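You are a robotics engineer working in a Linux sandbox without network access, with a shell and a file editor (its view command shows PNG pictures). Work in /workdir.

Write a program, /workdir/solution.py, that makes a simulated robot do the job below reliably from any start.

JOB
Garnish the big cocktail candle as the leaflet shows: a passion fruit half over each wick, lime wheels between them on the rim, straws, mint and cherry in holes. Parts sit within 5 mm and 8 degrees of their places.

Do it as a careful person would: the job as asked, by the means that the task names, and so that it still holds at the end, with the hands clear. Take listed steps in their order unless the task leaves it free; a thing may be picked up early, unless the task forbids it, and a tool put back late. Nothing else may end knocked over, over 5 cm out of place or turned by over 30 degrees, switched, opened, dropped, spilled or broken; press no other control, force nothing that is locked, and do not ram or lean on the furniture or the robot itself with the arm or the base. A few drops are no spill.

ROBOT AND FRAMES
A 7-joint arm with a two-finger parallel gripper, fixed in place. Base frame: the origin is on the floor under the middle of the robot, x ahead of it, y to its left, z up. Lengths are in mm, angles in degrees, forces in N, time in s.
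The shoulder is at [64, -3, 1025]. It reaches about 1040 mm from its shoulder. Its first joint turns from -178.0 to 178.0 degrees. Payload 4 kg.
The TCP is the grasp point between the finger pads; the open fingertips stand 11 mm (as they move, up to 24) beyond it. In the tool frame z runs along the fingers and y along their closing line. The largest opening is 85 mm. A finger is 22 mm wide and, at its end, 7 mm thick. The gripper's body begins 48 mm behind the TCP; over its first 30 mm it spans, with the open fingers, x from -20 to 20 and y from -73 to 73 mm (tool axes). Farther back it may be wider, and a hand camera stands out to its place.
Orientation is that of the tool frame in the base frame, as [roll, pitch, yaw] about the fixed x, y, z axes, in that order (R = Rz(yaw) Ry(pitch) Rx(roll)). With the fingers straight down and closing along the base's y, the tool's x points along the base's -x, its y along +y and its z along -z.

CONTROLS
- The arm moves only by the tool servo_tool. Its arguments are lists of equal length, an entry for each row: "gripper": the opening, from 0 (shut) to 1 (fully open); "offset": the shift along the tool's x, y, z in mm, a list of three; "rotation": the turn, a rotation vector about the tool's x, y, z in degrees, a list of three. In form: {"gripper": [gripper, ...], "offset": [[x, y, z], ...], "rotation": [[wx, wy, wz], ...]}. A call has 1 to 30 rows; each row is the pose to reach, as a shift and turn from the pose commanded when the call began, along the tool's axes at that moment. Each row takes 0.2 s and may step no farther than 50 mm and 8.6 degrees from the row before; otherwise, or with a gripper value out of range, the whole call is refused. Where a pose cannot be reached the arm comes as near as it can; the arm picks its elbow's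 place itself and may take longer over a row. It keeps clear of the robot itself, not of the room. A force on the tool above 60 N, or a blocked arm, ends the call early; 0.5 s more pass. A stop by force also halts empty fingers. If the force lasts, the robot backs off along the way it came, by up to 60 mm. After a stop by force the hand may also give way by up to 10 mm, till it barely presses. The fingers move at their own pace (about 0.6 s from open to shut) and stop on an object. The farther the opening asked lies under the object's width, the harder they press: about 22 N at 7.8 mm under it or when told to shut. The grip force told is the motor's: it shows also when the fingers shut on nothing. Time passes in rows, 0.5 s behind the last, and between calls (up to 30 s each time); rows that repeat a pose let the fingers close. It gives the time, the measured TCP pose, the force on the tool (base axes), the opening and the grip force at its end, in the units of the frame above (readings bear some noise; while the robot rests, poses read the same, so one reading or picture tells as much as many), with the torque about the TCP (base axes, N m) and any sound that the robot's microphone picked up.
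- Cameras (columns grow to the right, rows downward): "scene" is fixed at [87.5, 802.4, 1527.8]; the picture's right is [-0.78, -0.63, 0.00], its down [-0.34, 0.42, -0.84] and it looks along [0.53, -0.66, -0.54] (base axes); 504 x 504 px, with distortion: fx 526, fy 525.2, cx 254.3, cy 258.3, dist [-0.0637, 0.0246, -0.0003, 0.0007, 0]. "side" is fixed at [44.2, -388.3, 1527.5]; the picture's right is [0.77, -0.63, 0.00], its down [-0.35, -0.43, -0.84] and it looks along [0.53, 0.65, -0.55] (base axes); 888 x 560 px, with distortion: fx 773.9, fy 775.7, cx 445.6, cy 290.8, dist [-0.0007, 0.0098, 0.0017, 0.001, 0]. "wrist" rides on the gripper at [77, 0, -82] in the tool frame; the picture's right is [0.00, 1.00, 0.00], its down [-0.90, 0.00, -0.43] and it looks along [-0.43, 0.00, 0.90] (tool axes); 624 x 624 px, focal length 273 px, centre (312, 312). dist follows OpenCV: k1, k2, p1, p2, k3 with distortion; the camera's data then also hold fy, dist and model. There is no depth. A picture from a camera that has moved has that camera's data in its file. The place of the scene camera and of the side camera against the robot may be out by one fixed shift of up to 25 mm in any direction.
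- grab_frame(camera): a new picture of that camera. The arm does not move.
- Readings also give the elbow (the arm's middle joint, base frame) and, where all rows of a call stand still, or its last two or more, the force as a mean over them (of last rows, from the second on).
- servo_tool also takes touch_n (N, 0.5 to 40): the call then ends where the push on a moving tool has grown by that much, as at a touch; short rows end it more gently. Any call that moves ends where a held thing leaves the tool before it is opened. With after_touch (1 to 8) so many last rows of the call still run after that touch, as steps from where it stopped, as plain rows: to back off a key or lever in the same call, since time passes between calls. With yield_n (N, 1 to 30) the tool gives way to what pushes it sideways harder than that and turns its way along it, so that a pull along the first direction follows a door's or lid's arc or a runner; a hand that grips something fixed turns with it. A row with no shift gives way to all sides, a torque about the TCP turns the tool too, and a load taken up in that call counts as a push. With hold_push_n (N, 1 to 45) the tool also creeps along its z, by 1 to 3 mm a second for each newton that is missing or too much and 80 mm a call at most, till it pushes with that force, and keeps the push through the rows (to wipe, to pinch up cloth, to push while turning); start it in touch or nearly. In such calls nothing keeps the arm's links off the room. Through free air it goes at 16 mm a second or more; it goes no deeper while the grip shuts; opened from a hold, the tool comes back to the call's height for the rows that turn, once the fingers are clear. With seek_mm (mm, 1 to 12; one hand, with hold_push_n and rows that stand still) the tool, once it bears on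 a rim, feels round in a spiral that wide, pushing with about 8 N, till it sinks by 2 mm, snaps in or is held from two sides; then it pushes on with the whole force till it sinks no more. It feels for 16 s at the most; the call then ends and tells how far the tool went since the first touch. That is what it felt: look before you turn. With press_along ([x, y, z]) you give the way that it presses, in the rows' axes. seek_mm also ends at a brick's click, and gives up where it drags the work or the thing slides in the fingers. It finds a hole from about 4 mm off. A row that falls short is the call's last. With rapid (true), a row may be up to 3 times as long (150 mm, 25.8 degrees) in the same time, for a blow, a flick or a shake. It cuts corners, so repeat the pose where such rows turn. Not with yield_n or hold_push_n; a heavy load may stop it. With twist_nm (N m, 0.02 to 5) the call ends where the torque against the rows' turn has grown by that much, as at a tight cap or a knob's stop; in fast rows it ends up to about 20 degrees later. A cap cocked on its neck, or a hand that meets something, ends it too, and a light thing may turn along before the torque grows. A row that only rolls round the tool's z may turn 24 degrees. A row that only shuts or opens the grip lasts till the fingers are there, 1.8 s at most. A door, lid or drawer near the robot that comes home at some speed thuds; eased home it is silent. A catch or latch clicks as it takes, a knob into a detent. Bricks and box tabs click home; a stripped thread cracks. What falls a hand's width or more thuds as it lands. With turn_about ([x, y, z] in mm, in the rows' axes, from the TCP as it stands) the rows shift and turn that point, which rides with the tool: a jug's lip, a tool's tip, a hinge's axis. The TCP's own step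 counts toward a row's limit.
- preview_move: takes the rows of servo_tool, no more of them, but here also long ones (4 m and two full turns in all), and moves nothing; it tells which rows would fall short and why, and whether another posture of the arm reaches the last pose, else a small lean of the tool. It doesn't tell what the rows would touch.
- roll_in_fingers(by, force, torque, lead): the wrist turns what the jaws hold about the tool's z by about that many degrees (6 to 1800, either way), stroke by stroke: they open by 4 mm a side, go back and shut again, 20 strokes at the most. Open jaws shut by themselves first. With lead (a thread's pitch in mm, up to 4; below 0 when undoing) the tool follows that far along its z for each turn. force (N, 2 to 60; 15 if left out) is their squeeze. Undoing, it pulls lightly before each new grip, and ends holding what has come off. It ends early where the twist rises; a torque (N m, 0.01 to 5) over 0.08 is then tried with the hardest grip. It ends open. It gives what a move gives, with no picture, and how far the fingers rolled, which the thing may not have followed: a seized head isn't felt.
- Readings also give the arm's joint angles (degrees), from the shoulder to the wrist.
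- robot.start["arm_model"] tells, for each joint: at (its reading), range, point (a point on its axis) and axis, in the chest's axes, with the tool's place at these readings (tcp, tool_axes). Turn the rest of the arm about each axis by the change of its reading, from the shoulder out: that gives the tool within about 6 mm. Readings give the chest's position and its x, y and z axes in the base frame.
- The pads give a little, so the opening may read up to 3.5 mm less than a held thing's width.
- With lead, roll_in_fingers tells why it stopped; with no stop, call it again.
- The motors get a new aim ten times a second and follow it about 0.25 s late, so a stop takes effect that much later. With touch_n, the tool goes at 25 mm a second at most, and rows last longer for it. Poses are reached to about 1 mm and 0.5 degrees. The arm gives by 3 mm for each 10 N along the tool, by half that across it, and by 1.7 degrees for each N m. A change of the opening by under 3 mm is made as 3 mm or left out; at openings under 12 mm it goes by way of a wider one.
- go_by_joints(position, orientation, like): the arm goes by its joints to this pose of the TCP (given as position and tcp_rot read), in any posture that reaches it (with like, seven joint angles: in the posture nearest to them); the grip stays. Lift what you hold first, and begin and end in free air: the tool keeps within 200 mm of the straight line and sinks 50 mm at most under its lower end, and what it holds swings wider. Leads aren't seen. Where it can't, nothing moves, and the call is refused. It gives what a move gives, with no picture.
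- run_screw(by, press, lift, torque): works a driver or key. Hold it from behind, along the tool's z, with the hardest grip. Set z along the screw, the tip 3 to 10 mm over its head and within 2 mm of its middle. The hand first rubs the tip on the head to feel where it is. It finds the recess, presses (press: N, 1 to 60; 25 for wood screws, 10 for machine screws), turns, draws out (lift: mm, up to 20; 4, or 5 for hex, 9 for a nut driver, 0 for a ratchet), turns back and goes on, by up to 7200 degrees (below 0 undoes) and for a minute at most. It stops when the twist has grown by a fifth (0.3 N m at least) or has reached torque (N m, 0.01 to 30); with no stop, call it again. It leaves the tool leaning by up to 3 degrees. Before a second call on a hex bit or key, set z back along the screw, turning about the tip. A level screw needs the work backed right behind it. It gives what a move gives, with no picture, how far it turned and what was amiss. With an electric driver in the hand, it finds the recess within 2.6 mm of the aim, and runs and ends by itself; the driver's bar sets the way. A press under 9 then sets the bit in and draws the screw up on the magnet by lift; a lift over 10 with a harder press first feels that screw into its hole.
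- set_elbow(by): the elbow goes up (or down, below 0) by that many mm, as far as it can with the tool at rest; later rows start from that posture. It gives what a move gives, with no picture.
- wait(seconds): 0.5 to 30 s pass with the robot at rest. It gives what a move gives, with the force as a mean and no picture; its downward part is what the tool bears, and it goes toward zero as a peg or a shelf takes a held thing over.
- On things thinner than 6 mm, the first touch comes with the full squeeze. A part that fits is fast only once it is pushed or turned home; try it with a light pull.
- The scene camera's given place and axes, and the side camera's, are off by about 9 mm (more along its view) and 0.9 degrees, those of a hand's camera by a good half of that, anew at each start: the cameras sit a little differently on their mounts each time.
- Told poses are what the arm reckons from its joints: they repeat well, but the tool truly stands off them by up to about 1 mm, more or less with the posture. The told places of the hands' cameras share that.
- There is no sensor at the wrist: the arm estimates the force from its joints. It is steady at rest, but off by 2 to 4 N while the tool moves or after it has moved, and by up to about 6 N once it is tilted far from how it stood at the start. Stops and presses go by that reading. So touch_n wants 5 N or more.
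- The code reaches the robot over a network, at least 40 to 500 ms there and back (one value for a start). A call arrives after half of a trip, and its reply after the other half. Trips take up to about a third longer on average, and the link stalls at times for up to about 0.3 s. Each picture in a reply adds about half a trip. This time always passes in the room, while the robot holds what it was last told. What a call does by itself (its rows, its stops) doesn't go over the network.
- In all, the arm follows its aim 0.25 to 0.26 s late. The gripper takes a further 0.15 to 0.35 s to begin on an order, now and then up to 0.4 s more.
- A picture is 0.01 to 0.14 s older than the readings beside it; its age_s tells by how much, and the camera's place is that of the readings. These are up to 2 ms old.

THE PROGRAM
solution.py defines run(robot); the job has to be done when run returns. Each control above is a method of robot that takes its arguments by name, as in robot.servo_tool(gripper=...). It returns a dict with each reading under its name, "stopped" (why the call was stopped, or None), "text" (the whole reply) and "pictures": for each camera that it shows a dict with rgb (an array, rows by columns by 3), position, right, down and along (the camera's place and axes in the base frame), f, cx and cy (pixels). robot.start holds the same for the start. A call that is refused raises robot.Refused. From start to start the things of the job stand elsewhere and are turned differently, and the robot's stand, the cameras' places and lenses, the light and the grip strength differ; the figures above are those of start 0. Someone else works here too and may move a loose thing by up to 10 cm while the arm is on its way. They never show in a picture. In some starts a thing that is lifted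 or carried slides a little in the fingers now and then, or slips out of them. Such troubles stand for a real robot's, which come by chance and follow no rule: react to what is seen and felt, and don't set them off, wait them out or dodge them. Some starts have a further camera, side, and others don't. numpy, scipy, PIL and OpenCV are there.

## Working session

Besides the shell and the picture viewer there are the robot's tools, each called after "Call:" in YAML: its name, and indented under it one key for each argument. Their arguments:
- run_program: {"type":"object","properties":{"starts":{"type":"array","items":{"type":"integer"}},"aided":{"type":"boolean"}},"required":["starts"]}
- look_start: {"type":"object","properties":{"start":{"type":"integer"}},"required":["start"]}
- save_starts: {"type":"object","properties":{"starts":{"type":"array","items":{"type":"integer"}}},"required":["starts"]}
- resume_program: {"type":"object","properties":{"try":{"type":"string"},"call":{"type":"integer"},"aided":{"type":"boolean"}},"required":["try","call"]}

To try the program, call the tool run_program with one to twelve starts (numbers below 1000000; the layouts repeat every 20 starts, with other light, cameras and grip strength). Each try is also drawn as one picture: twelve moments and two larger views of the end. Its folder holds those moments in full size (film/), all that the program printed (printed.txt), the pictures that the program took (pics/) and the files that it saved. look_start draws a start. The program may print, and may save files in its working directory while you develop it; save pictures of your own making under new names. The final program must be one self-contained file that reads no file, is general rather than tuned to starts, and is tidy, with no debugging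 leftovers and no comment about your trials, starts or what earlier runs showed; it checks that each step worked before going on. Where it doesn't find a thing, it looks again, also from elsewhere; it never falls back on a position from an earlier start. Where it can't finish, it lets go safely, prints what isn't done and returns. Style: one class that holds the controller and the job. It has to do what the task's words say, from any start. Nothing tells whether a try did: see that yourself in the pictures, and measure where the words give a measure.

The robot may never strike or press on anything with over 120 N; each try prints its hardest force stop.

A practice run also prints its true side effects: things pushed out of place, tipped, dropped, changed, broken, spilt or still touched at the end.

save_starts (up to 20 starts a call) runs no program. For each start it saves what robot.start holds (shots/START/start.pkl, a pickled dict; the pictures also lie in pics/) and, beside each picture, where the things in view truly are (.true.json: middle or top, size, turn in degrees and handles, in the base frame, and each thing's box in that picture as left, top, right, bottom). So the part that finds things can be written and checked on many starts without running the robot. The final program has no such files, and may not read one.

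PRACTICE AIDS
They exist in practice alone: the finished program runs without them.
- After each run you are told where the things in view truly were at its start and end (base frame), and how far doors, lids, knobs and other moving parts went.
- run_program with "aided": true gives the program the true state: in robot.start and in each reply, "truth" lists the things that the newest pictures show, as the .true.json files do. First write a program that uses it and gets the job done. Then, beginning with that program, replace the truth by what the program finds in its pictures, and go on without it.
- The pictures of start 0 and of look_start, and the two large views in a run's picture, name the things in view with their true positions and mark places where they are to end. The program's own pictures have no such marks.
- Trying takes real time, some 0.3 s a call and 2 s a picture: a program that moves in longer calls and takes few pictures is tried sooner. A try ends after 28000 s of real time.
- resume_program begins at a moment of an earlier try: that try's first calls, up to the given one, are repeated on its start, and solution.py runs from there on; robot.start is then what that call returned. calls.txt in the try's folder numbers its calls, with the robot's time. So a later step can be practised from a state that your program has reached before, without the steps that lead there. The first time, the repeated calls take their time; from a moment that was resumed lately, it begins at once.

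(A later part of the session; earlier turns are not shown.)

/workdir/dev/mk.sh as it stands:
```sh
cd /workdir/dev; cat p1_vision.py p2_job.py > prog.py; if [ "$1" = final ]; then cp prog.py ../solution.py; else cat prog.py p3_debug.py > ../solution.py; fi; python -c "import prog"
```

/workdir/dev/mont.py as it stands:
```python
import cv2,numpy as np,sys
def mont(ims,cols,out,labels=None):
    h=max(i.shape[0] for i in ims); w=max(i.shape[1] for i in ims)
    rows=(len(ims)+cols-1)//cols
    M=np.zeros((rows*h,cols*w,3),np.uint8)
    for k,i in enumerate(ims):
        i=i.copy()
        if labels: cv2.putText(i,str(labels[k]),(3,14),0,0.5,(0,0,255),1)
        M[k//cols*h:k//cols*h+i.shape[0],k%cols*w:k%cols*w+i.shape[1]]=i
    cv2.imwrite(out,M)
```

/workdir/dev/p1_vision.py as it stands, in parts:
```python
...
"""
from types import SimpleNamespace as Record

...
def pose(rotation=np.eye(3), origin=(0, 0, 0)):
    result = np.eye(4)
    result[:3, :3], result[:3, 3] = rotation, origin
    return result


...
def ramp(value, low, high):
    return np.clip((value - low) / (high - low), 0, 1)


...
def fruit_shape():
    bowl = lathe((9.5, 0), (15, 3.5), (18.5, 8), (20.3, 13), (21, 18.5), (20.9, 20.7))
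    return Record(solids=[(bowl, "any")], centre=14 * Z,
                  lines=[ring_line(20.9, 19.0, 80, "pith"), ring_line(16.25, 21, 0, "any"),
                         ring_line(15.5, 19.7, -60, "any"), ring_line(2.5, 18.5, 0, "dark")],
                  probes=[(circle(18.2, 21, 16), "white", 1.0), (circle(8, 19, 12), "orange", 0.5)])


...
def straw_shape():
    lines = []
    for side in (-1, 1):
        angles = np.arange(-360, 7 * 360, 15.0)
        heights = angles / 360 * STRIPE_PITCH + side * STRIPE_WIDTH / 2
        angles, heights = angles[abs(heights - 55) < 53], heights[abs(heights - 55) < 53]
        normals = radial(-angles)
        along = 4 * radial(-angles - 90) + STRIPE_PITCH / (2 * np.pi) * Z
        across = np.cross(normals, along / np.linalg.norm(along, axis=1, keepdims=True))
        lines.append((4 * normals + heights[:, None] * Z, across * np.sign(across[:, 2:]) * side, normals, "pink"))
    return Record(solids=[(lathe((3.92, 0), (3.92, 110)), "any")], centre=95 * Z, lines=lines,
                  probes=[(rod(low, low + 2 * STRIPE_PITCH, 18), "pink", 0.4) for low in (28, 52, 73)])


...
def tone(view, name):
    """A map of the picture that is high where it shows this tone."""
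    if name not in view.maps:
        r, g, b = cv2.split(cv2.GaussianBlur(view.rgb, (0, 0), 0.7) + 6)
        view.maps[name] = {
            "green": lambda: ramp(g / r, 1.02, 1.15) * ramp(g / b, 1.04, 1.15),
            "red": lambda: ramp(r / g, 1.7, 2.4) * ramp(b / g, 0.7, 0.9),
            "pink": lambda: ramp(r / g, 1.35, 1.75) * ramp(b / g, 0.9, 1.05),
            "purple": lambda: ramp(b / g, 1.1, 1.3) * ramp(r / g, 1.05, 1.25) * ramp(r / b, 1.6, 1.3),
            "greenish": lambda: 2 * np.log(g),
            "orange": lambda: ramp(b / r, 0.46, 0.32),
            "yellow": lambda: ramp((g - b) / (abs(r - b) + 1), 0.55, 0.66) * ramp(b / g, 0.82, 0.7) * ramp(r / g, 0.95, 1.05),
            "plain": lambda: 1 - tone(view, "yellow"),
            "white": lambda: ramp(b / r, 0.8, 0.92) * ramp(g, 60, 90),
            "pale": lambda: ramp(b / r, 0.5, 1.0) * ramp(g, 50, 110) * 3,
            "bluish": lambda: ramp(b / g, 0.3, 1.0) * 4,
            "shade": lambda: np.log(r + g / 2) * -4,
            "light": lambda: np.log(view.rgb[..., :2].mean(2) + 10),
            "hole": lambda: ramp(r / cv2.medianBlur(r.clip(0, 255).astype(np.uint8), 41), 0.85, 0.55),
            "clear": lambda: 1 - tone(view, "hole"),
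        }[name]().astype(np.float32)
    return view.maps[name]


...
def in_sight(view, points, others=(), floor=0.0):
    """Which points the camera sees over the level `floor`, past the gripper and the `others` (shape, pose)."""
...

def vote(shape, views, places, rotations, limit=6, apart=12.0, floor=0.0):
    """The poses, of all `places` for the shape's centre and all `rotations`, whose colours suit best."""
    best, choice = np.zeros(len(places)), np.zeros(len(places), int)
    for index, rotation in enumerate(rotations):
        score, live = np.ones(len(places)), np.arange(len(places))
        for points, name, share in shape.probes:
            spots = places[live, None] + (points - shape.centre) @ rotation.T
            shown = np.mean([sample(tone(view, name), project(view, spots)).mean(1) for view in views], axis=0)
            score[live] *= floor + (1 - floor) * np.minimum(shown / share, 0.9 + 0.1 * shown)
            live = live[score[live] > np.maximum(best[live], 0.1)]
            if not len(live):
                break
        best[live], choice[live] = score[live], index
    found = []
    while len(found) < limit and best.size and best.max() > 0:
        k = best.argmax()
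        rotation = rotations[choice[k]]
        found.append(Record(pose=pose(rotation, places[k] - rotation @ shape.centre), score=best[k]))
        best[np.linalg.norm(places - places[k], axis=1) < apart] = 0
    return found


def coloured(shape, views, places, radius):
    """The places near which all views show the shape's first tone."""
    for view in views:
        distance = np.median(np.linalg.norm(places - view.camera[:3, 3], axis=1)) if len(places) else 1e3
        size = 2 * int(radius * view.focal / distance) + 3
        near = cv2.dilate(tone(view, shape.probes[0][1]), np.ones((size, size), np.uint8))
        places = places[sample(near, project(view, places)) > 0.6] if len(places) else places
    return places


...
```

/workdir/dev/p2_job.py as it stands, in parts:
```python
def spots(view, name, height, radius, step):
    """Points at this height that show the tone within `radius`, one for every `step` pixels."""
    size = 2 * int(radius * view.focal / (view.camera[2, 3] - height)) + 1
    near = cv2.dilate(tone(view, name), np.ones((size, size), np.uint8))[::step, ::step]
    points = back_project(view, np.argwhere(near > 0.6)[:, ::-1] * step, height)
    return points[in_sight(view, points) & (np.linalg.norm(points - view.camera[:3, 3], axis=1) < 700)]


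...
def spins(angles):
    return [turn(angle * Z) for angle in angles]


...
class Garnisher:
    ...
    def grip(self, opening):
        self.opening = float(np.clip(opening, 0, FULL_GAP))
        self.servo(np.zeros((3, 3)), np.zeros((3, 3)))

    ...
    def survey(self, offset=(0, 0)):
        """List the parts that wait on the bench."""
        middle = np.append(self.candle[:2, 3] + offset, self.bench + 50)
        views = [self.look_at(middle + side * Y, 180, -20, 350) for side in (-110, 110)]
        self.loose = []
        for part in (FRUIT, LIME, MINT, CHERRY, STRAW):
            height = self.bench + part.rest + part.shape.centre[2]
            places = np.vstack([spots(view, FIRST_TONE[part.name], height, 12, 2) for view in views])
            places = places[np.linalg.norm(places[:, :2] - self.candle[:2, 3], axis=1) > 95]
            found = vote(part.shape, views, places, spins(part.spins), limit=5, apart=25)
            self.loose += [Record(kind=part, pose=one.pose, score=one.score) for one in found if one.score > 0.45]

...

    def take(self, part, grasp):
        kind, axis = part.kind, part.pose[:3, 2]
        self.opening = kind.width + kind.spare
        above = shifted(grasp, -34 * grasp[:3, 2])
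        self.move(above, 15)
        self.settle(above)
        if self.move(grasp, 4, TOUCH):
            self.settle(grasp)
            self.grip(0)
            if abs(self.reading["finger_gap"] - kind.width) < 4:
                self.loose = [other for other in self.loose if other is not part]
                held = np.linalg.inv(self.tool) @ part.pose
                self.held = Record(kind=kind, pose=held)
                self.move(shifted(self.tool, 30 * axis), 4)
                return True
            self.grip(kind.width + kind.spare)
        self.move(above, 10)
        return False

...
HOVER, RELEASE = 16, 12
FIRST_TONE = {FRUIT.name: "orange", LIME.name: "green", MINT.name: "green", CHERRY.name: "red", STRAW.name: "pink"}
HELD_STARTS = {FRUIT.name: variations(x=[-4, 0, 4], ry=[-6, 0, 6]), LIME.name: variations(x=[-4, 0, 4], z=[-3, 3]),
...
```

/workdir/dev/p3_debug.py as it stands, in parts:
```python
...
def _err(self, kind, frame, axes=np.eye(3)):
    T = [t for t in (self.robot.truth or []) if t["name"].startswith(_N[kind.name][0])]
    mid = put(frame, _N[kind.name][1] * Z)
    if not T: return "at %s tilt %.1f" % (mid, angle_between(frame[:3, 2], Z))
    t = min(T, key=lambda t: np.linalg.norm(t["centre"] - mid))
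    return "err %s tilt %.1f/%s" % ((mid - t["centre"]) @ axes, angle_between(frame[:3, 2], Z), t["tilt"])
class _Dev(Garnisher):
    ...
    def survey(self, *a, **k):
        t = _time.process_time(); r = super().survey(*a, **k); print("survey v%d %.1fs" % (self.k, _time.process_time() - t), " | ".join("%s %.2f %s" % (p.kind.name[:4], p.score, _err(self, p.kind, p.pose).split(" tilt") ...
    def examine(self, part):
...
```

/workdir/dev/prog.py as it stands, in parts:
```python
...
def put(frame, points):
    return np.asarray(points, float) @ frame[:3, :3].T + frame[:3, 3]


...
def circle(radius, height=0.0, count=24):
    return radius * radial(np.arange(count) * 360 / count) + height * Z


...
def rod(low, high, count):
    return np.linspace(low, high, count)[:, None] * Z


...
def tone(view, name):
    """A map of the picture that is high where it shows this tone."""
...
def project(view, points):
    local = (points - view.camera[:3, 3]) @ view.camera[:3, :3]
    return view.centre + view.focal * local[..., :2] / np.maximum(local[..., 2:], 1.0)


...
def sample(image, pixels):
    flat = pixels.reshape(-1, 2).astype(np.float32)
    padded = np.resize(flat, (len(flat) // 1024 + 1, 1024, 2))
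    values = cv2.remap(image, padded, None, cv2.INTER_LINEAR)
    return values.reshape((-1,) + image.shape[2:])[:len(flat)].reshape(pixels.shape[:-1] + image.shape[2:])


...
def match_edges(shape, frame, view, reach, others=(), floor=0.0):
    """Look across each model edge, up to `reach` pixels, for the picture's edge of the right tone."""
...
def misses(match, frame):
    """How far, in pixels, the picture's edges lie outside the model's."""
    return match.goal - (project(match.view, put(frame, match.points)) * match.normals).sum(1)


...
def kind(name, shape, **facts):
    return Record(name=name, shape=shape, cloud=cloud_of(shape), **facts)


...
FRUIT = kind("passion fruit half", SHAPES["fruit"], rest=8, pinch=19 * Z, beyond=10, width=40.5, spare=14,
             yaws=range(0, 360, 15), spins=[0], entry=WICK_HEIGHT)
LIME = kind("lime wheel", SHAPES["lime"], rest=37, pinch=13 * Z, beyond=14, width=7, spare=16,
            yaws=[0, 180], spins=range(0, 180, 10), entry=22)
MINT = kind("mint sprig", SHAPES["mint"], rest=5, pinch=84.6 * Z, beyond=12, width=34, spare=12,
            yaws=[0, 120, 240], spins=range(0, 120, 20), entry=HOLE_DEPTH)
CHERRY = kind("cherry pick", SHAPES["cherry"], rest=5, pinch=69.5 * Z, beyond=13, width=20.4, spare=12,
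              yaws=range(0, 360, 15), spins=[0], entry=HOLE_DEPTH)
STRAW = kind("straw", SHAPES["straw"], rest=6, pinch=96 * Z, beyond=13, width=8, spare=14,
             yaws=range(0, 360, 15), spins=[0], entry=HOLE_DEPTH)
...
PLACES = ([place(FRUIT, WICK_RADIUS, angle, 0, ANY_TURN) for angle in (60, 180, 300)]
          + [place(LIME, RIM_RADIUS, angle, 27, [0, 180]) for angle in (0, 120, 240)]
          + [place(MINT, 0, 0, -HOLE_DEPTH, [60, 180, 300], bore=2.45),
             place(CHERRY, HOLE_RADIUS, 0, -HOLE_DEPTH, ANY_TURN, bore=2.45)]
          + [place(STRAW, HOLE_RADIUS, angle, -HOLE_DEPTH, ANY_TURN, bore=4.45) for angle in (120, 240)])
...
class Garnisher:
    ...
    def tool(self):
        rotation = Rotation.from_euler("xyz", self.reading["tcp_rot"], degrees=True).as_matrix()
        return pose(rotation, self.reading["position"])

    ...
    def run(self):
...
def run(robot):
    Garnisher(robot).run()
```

```bash
cd /workdir; cut -c1-420 runs/007_start2/printed.txt | head -75
```

```text
cal v9 [-5.2 -1.9  2.9] [-0.2 -0.4  0.2] [480.9 106.8 978. ] -143.9 [([481.0, 107.0, 956.0], -144.0)]
survey v11 0.9s pass 0.80 err [-0.6  0.2 -0.5] | pass 0.80 err [-0.5  1.2 -0.5] | pass 0.78 err [-0.1  1.7 -0.5] | pass 0.65 err [ 142.8 -245.    -0.5] | pass 0.64 err [ 148.1 -160.5   -0.5] | lime 0.96 err [ 0.4 -0.1 -0. ] | lime 0.88 err [ 0.3 -0.2 -0. ] | lime 0.88 err [-0.8  1.6 -0. ] | lime 0.53 err [  4.7 -22.8  -0. ] | lime 0.53 err [  0.2 -26.5  -0. ] | mint 0.94 err [-1.2  5.4 -1.5] | cher 0.49 err [-2.4 -2.
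examine v13 c27 t=44 passion fruit half 0.82 err [-0.2 -0.1  0.1] tilt 0.2/0 yaw 315 tilt 0
  take True 42.0
  held v14 0.89 err [-0.3  0.2 -0.5] tilt 0.3/0 moved [-0.   0.3 -0.3] [ 0.1  0.1 -1.1] z 56.0 yaw 281 gap 40.8
   stop[49] t=80 stopped in row 8: the force on the tool changed by as much as was asked; the commanded pose now lies on the row's line, as far along as the tool got [ 484.5   70.9 1007.5] [-0.9 -0.7  1.1] 40.8
  held v15 0.90 err [ 1.6 -0.3 -1.2] tilt 1.2/0 moved [ 0.8 -0.  -0.8] [ 0.3  1.  -0.4] z 1.7 yaw 281 gap 40.8
  sits v16 True 0.78 [3.1 1.3] err [-0.3  1.  -0.5] tilt 0.0/0
examine v18 c58 t=90 passion fruit half 0.81 err [-0.7  0.1  1.3] tilt 0.2/0 yaw 299 tilt 0
  take False 54.9
survey v20 1.0s pass 0.89 err [-0.5  1.4 -0.5] | pass 0.87 err [ 0.5  0.9 -0.5] | pass 0.66 err [202.3  60.5 -70.5] | pass 0.63 err [ 207.8 -150.6   -0.5] | pass 0.53 err [ 142.1 -103.4   -0.5] | lime 0.95 err [ 1.3  0.8 -0. ] | lime 0.88 err [-1.6  2.8 -0. ] | lime 0.84 err [-0.8  1.8 -0. ] | lime 0.54 err [  0.5 -22.7  -0. ] | lime 0.54 err [  4.7 -23.1  -0. ] | mint 0.93 err [-1.8  4.5 -1.5] | mint 0.45 err [-10.6
examine v22 c76 t=119 passion fruit half 0.80 err [-0.2 -0.   0. ] tilt 1.0/0 yaw 300 tilt 1
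  take True 40.8
  held v23 0.86 err [-0.5  0.1 -0.1] tilt 0.9/1 moved [-0.5  0.1 -5.1] [ 0.1  0.5 -0.6] z 61.6 yaw 46 gap 40.5
  held v24 0.84 err [ 1.4 -0.1 -1.2] tilt 1.3/0 moved [ 1.5 -0.  -1.7] [-0.1  1.2 -1.9] z 1.7 yaw 47 gap 40.5
  sits v25 True 0.87 [3.5 2.1] err [-0.1  0.2 -0.5] tilt 0.0/0
examine v27 c108 t=170 passion fruit half 0.82 err [-0.1 -0.1  0. ] tilt 0.7/0 yaw 92 tilt 1
  take True 40.5
  held v28 0.90 err [-0.2  0.2  0.3] tilt 0.6/0 moved [-0.3  0.2 -4.7] [-0.4 -0.2  0.5] z 60.2 yaw 146 gap 40.5
   stop[130] t=206 stopped in row 8: the force on the tool changed by as much as was asked; the commanded pose now lies on the row's line, as far along as the tool got [ 448.4  121.4 1001.8] [-0.9  0.5  1.2] 40.5
  held v29 0.84 err [ 1.3  0.4 -1.1] tilt 1.1/0 moved [ 1.4 -0.1 -1.5] [0.3 1.1 1.1] z 1.6 yaw 146 gap 40.5
  sits v30 True 0.84 [2.2 1.2] err [ 0.  -0.7 -0.5] tilt 0.0/0
examine v32 c139 t=216 lime wheel 0.84 err [ 0.1 -0.5  0.4] tilt 0.1/0 yaw 90 tilt 0
  take True 6.9
  held v33 0.88 err [ 0.6  0.4 -1. ] tilt 0.5/1 moved [ 0.5  1.  -0.6] [ 0.4  0.1 -2.8] z 80.0 yaw 216 gap 6.9
  held v34 0.79 err [ 0.3  1.8 -0.3] tilt 0.4/0 moved [-0.8  0.5  0.6] [ 0.1 -0.  -0.9] z 64.4 yaw 213 gap 7.2
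   stop[168] t=257 stopped in row 7: the force on the tool changed by as much as was asked; the commanded pose now lies on the row's line, as far along as the tool got [ 417.6   62.5 1031.9] [-2.6 -0.5  1.6] 7.2
  held v35 0.78 err [-0.7  1.1 -0. ] tilt 0.5/0 moved [-0.2  0.1  0.1] [-0.1 -0.  -0.4] z 27.0 yaw 213 gap 7.2
  sits v36 True 0.83 [1.6 0.2] err [ 0.4 -0.7 -0. ] tilt 0.0/4
examine v38 c177 t=268 lime wheel 0.84 err [-0.5 -0.3  0.9] tilt 0.5/0 yaw 270 tilt 1
  take True 6.9
  held v39 0.78 err [ 0.8  0.5 -1.2] tilt 0.5/0 moved [1.2 1.1 5.4] [-0.5  0.3 -1.5] z 83.2 yaw 336 gap 6.9
  track v39 True [-0.7 -0.3]
  held v40 0.90 err [-0.   0.6 -0.4] tilt 0.3/0 moved [-0.9 -0.   1.2] [-0.   0.2  0.3] z 63.4 yaw 335 gap 6.9
  held v41 0.89 err [0.1 0.3 0.1] tilt 0.4/0 moved [-0.3 -0.2  0.4] [0.2 0.1 0.7] z 26.9 yaw 335 gap 6.9
  sits v42 True 0.99 [0.5 0.1] err [ 0.8  0.3 -0. ] tilt 0.0/5
examine v44 c214 t=318 lime wheel 0.90 err [-0.5 -0.5 -0. ] tilt 0.5/0 yaw 270 tilt 1
  take True 6.9
  held v45 0.89 err [-0.   0.4 -0.6] tilt 0.1/0 moved [ 0.4  0.6 -0.7] [-0.1  0.1 -1.4] z 89.6 yaw 96 gap 6.9
  held v46 0.96 err [ 0.7  0.2 -0.2] tilt 0.2/0 moved [-0.1  0.  -0. ] [0.1 0.  0.1] z 65.2 yaw 95 gap 6.9
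  held v47 0.95 err [-0.3  0.7 -0.1] tilt 0.8/0 moved [-0.5 -0.2  0.4] [0.6 0.1 0.7] z 27.1 yaw 95 gap 6.9
  sits v48 True 0.95 [1.6 0.2] err [-0.6 -1.1 -0. ] tilt 0.0/0
examine v50 c253 t=376 mint sprig 0.90 err [-0.2  3.2 -1.4] tilt 2.8/3 yaw 262 tilt 3
  take True 34.5
  held v51 0.79 err [ 3.  -0.1 -1.4] tilt 1.5/0 moved [ 1.3 -0.  -2. ] [-0.3 -1.5 -0.1] z 66.0 yaw 276 gap 34.5
  held v52 0.78 err [ 2.9  0.1 -1. ] tilt 0.1/1 moved [-0.1  0.   0. ] [-0.   0.2  0.5] z 15.6 yaw 276 gap 34.5
   stop[281] t=417 stopped in row 7: the force on the tool changed by as much as was asked; the commanded pose now lies on the row's line, as far along as the tool got [ 479.1  115.5 1046.4] [ 0.4 -0.3  1.2] 34.5
  held v53 0.71 err [ 4.8 -0.2 -2.2] tilt 1.2/1 moved [ 0.7  0.  -0.7] [0.2 1.  0.9] z -26.1 yaw 276 gap 34.5
  sits v54 True 0.88 [0.9 0.7] err [-0.4  3.4  0.5] tilt 0.0/2
examine v56 c290 t=428 cherry pick 0.96 err [-0.2 -0.2  0.7] tilt 2.7/3 yaw 270 tilt 3
  take True 20.4
  held v57 0.74 err [-0.6 -0.2 -0.4] tilt 0.9/1 moved [-0.5  0.4  0.4] [-1.  -0.1  0.1] z 83.4 yaw 226 gap 20.4
  track v57 True [-0.4  1. ]
  held v58 0.52 err [-0.6  0.8 -0.5] tilt 0.2/0 moved [-0.1  0.1  0.2] [0.3 0.  0.1] z 15.5 yaw 226 gap 20.4
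  track v58 True [ 0.7 -0.3]
  held v59 0.47 err [0.1 0.  0.2] tilt 1.1/0 moved [0.5 0.2 0.1] [ 0.7  0.5 -0.1] z -28.2 yaw 226 gap 20.4
  sits v60 True 0.90 [2.7 0.4] err [-0.3  0.4 -0. ] tilt 0.0/1
survey v62 0.6s pass 0.65 err [179.    2.1 -70.5] | pass 0.64 err [184.7  86.3 -70.5] | pass 0.53 err [119.  133.7 -70.5] | pass 0.50 err [123.4  20.6 -70.5] | pass 0.49 err [154.1  -3.6 -70.5] | lime 0.53 err [-12.2  40.7 -68. ] | lime 0.47 err [  7.6 -34.5 -68. ] | lime 0.47 err [-29.5  13.7 -68. ] | lime 0.47 err [ -8.   15.9 -68. ] | mint 0.47 err [-16.9  98.7 -44.5] | mint 0.46 err [ 84.3 -40.9 -44.5]
survey v64 0.7s pass 0.66 err [178.3   2.7 -70.5] | pass 0.64 err [182.4  89.9 -70.5] | pass 0.54 err [118.5 132.1 -70.5] | pass 0.50 err [123.7  18.9 -70.5] | pass 0.50 err [187.   44.9 -70.5] | lime 0.55 err [-11.6  39.1 -68. ] | lime 0.48 err [  8.8 -34.  -68. ] | lime 0.46 err [-28.8  17.8 -68. ] | mint 0.46 err [-16.7  98.8 -44.5]
survey v66 0.8s pass 0.68 err [177.7   1.8 -70.5] | pass 0.64 err [184.2  87.5 -70.5] | pass 0.52 err [118.7 132.1 -70.5] | pass 0.50 err [187.9  46.3 -70.5] | pass 0.50 err [124.9  21.9 -70.5] | lime 0.54 err [-12.   39.2 -68. ] | lime 0.47 err [  8.5 -34.9 -68. ] | lime 0.45 err [-31.9  15.5 -68. ] | mint 0.46 err [ 83.6 -41.  -44.5] | mint 0.45 err [-16.7  99.5 -44.5]
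survey v68 1.1s pass 0.64 err [413.7 155.1 -70.5] | pass 0.56 err [161.5 -26.2 -70.5] | pass 0.55 err [413.2 365.9 -70.5] | pass 0.52 err [161.4  61.4 -70.5] | pass 0.52 err [387.9 366.9 -70.5] | lime 0.49 err [-32.2  11.8 -68. ] | lime 0.48 err [355.5   0.8 -68. ] | lime 0.48 err [356.2 249.1 -68. ] | lime 0.47 err [264.7 147.9 -68. ] | lime 0.47 err [-52.7 -24.2 -68. ] | mint 0.56 err [383.8  17.3 -44.5] | mint 0.5
survey v70 0.5s pass 0.58 err [161.1 116.5 -70.5] | pass 0.54 err [126.8 129.6 -70.5] | pass 0.50 err [129.   26.  -70.5] | pass 0.49 err [155.6  25.3 -70.5] | pass 0.49 err [168.9  73.4 -70.5] | lime 0.49 err [-34.4  21.4 -68. ] | lime 0.49 err [-50.8  -0.7 -68. ] | lime 0.49 err [356.6 332.8 -68. ] | mint 0.63 err [-85.7 -37.8 -44.5] | mint 0.49 err [383.1 261.  -44.5]
survey v72 0.6s pass 0.69 err [198.2  88.6 -70.5] | pass 0.65 err [192.5   3.7 -70.5] | pass 0.59 err [168.6  -4.5 -70.5] | pass 0.53 err [120.4 132.5 -70.5] | pass 0.50 err [199.8  39.5 -70.5] | lime 0.56 err [  4.   26.1 -68. ] | lime 0.50 err [-12.4 -40.4 -68. ] | lime 0.49 err [  5.1  52.6 -68. ] | lime 0.47 err [ 20.9 -33.8 -68. ] | mint 0.50 err [-75.  -54.9 -44.5]
survey v74 0.9s pass 0.70 err [147.2  90.1 -70.5] | pass 0.68 err [142.6  -1.9 -70.5] | pass 0.65 err [333.8 -57.4 -70.5] | pass 0.61 err [343.5 -86.2 -70.5] | pass 0.48 err [128.9  19.8 -70.5] | lime 0.54 err [426.2 -13.3 -68. ] | lime 0.48 err [505.8 312.1 -68. ] | lime 0.48 err [422.2  63.8 -68. ] | lime 0.48 err [ 420.8 -133.3  -68. ] | lime 0.46 err [278.7 171.4 -68. ] | mint 0.63 err [458.5  -4.3 -44.5] | mint 
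Not done: no straw could be found and taken.
time 519.6 calls 353 pictures 74
```

```bash
cd /workdir/dev; sed -n 58,66p ../runs/007_start2/calls.txt | cut -c1-200; cat > d.py <<'E'
import sys,pickle,glob,time
from prog import *
import prog
from mont import mont
np.set_printoptions(precision=2,suppress=True,linewidth=190)
def up(i,k): return cv2.resize(i,None,fx=k,fy=k,interpolation=cv2.INTER_CUBIC)
def rd(run): return glob.glob('/workdir/runs/%03d_*'%run[0] if 0 else '/workdir/runs/%s*'%run)[0]
def V(run,k):
    p=pickle.load(open(rd(run)+'/v%03d.pkl'%k,'rb')); v=Record(**p); v.rgb=np.float32(cv2.imdecode(p['png'],1)); v.maps={}; v.k=k; return v
def bgr(v): return np.ascontiguousarray(v.rgb[...,::-1].clip(0,255).astype(np.uint8))
KINDS={k.name:k for k in (FRUIT,LIME,MINT,CHERRY,STRAW)}
def state(v):
    g=Garnisher.__new__(Garnisher); g.candle=v.candle; g.bench=v.bench; g.mount=v.mount; g.opening=v.gap
    g.reading=dict(position=v.tool[:3,3],tcp_rot=Rotation.from_matrix(v.tool[:3,:3]).as_euler('xyz',degrees=True),finger_gap=v.gap)
    g.held=v.held and Record(kind=KINDS[v.held[0]],pose=v.held[1]); g.seated=[Record(place=PLACES[i],pose=p) for i,p in v.seated]; g.loose=[Record(kind=KINDS[n],pose=p) for n,p in v.loose]
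    return g
def show(view,shape,T,k=4,r=70,others=(),floor=0):
    mt=match_edges(shape,T,view,2,others,floor); u=project(view,put(T,mt.points)); e=misses(mt,T)
    c=((u.min(0)+u.max(0))/2 if len(u) else project(view,T[:3,3])).astype(int).clip(r,624-r)-r
    im=up(bgr(view)[c[1]:c[1]+2*r,c[0]:c[0]+2*r],k)
    for q,w,x in zip(u,mt.weight,e): cv2.circle(im,tuple(np.round((q-c+0.5)*k-0.5).astype(int).tolist()),1,(255,255,0) if w>0.25 and abs(x)<1 else (0,0,255),-1)
    return im
def crop(v,P,r=60,k=3):
    c=project(v,np.array(P,float)).astype(int).clip(r,624-r)-r; return up(bgr(v)[c[1]:c[1]+2*r,c[0]:c[0]+2*r],k)
N={"passion fruit half": ("pass", 10.5), "lime wheel": ("lime", 0), "mint sprig": ("mint", 48.5), "cherry pick": ("cher", 40), "straw": ("stri", 55)}
def tr(v,n): return [t for t in v.truth or [] if t['name'].startswith(n)]
def err(v,kind,T):
    mid=put(T,N[kind.name][1]*Z); ts=tr(v,N[kind.name][0])
    return min((mid-t['centre'] for t in ts),key=np.linalg.norm) if ts else mid
E
cat > t0.py <<'E'
from d import *
a,b=V('007',10),V('007',11); ims=[bgr(a),bgr(b)]
for v in (a,b): ims.append((np.dstack([tone(v,'pink'),tone(v,'green'),tone(v,'red')])*255).astype(np.uint8))
mont([i[:420] for i in ims],2,'a.png')
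for v in (a,b):
  for t in tr(v,'stri'):
    c=sample(v.rgb,project(v,np.array(t['centre'])+rod(-20,50,24))); print(c.round().astype(int).T)
E
python t0.py
```

```text
58 89.9 s grab_frame
59 92.0 s servo_tool
60 93.0 s servo_tool
61 94.2 s servo_tool
62 95.2 s servo_tool
63 97.8 s servo_tool
64 98.9 s servo_tool
65 100.7 s servo_tool
66 102.5 s servo_tool
[[122 115 124 140 161 159 150 129 132 143 166 171 164 145 131 141 159 172 167 151 157 182 208 212]
 [ 89  80  89 107 131 127 115  89  92 105 134 142 132 105  89 102 127 149 142 113 105 125 158 177]
 [ 82  74  82  99 121 118 108  84  88 100 128 134 125 102  89 102 124 144 139 115 113 138 171 184]]
[[149 149 138 119 132 164 176 180 174 146 140 172 181 179 182 154 140 159 181 175 182 160 181 183]
 [126 123  96  62  73 121 149 152 130  76  66 116 153 157 147  89  57  93 150 157 153 101  96 122]
 [116 114  93  65  73 114 137 139 123  80  70 113 139 141 137  91  66  96 137 143 144 105 115 136]]
[[123 152 151 156 142 128 131 159 162 166 156 141 138 166 169 165 164 141 145 170 167 163 168 179]
 [ 68 129 135 133  87  51  64 126 144 147 105  55  57 128 154 152 119  57  60 126 154 152 134  83]
 [ 72 121 125 123  91  63  70 118 133 136 106  71  72 125 144 143 121  75  78 127 147 144 133 104]]
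[[137 170 162 167   0   0   0   0   0   0   0   0   0   0   0   0   0   0   0   0   0   0   0   0]
 [ 78 148 152 145   0   0   0   0   0   0   0   0   0   0   0   0   0   0   0   0   0   0   0   0]
 [ 87 142 141 139   0   0   0   0   0   0   0   0   0   0   0   0   0   0   0   0   0   0   0   0]]
```

View /workdir/dev/a.png

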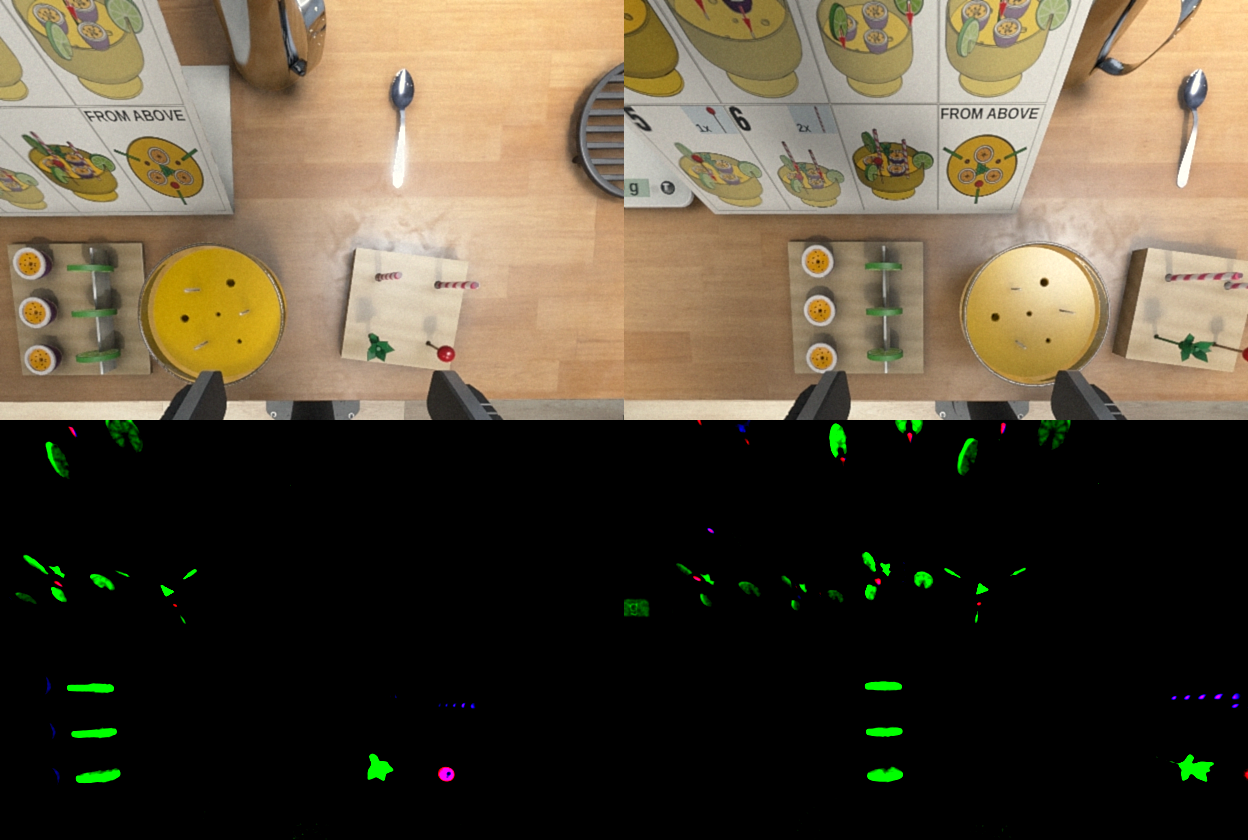

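```bash
cd /workdir/dev; python - <<'E'
s=open('p1_vision.py').read()
s=s.replace('''            "purple": lambda''','''            "rosy": lambda: ramp((r - 3 * g + 2 * b) / r, 0.04, 0.2) * ramp(r / b, 1.1, 1.3),
            "purple": lambda''')
s=s.replace('''18), "pink", 0.4) for low''','''18), "rosy", 0.5) for low''')
a=s.index('def vote('); b=s.index('def coloured(')
s=s[:a]+'''def vote(shape, views, places, rotations, limit=6, apart=12.0, floor=0.0):
    """The poses, of all `places` for the shape's centre and all `rotations`, whose colours suit best.

    The views that have a place in sight must agree on it; of several views, two at least must see it.
    """
    seen = np.array([in_sight(view, places) for view in views])
    enough = seen.sum(0) >= min(2, len(views))
    places, shares = places[enough], seen[:, enough] / seen[:, enough].sum(0)
    best, choice = np.zeros(len(places)), np.zeros(len(places), int)
    for index, rotation in enumerate(rotations):
        score, live = np.ones(len(places)), np.arange(len(places))
        for (points, name, part), (view, share) in itertools.product(shape.probes, zip(views, shares)):
            if len(live):
                shown = sample(tone(view, name), project(view, places[live, None] + (points - shape.centre) @ rotation.T))
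                shown = np.minimum(shown.mean(1) / part, 0.9 + 0.1 * shown.mean(1))
                score[live] *= (floor + (1 - floor) * shown) ** share[live]
                live = live[score[live] > np.maximum(best[live], 0.1)]
        best[live], choice[live] = score[live], index
    found = []
    while len(found) < limit and best.size and best.max() > 0:
        k = best.argmax()
        rotation = rotations[choice[k]]
        found.append(Record(pose=pose(rotation, places[k] - rotation @ shape.centre), score=best[k]))
        best[np.linalg.norm(places - places[k], axis=1) < apart] = 0
    return found


'''+s[b:]
s=s.replace("from types import","import itertools\nfrom types import")
s=s.replace('''(circle(8, 19, 12), "orange", 0.5)])''','''(circle(8, 19, 12), "orange", 0.5),
                          (circle(13, 20, 12), "orange", 0.2)])''') if 0 else s
open('p1_vision.py','w').write(s)
s=open('p2_job.py').read()
s=s.replace("350) for side in (-110, 110)]","380) for side in (-170, 0, 170)]").replace('STRAW.name: "pink"}','STRAW.name: "rosy"}')
open('p2_job.py','w').write(s)
s=open('p3_debug.py').read()
s=s.replace('''    def take(self''','''    def grip(self, o):
        super().grip(o)
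        if o == 0: print("  shut", self.reading["finger_gap"], self.reading["finger_force"], np.array(self.reading["wrist_force"]))
    def take(self''').replace('''"%s %.2f %s" % (p.kind.name[:4], p.score, _err(self, p.kind, p.pose).split(" tilt")[0])''','''"%s %.2f %s" % (p.kind.name[:2], p.score, p.pose[:2, 3].round().astype(int))''')
open('p3_debug.py','w').write(s)
E
sh mk.sh; cat > t0.py <<'E'
from d import *
for ks in [(10,11),(19,20),(61,62),(65,66),(67,68),(73,74)]:
    vs=[V('007',k) for k in ks]; g=state(vs[0]); print(ks)
    for part in KINDS.values():
        h=g.bench+part.rest+part.shape.centre[2]; pl=np.vstack([spots(v,FIRST_TONE[part.name],h,12,2) for v in vs]); pl=pl[np.linalg.norm(pl[:,:2]-g.candle[:2,3],axis=1)>95]
        print('  ',part.name[:5],' | '.join('%.2f %.0f'%(f.score,np.linalg.norm(err(vs[0],part,f.pose))) for f in vote(part.shape,vs,pl,spins(part.spins),limit=5,apart=25)))
E
python t0.py
```

```text
(10, 11)
   passi 0.80 1 | 0.79 1 | 0.78 2 | 0.51 141 | 0.49 239
   lime  0.96 0 | 0.89 0 | 0.88 2 | 0.53 23 | 0.53 27
   mint  0.94 6 | 0.44 343 | 0.37 353 | 0.35 363 | 0.35 423
   cherr 0.13 492 | 0.10 554
   straw 0.89 1
(19, 20)
   passi 0.89 2 | 0.87 1 | 0.53 176 | 0.48 184 | 0.48 250
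   lime  0.95 1 | 0.89 2 | 0.71 3 | 0.52 26 | 0.51 391
   mint  0.93 5 | 0.45 343 | 0.39 345 | 0.38 370 | 0.38 421
   cherr 0.13 493 | 0.11 555
   straw 0.89 0
(61, 62)
   passi 0.53 192 | 0.49 152 | 0.48 144 | 0.47 208 | 0.45 212
   lime  0.52 71 | 0.36 217 | 0.35 243 | 0.32 369 | 0.31 243
   mint  0.47 110 | 0.42 104 | 0.41 212 | 0.38 256 | 0.33 320
   cherr 0.12 286 | 0.11 395
   straw 0.88 1
(65, 66)
   passi 0.52 193 | 0.49 145 | 0.48 206 | 0.48 151 | 0.48 213
   lime  0.52 71 | 0.35 216 | 0.34 244 | 0.30 81 | 0.30 373
   mint  0.45 110 | 0.41 104 | 0.40 213 | 0.39 254 | 0.30 320
   cherr 0.12 286 | 0.10 399
   straw 0.89 0
(67, 68)
   passi 0.50 184 | 0.48 188 | 0.48 149 | 0.43 142 | 0.41 206
   lime  0.47 311 | 0.41 200 | 0.41 84 | 0.39 317 | 0.35 221
   mint  0.54 104 | 0.48 394 | 0.39 313 | 0.39 325 | 0.32 216
   cherr 
   straw 0.15 396
(73, 74)
   passi 0.46 174 | 0.45 148 | 0.44 197 | 0.35 160 | 0.30 214
   lime  0.52 432 | 0.48 447 | 0.47 431 | 0.42 455 | 0.41 441
   mint  0.63 461 | 0.49 104 | 0.45 362 | 0.45 488 | 0.38 465
   cherr 
   straw 0.88 1
```

```bash
cd /workdir/dev; sed -i 's/if one.score > 0.45\]/if one.score > 0.58]/' p2_job.py; sh mk.sh
```

```text
(no output)
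```

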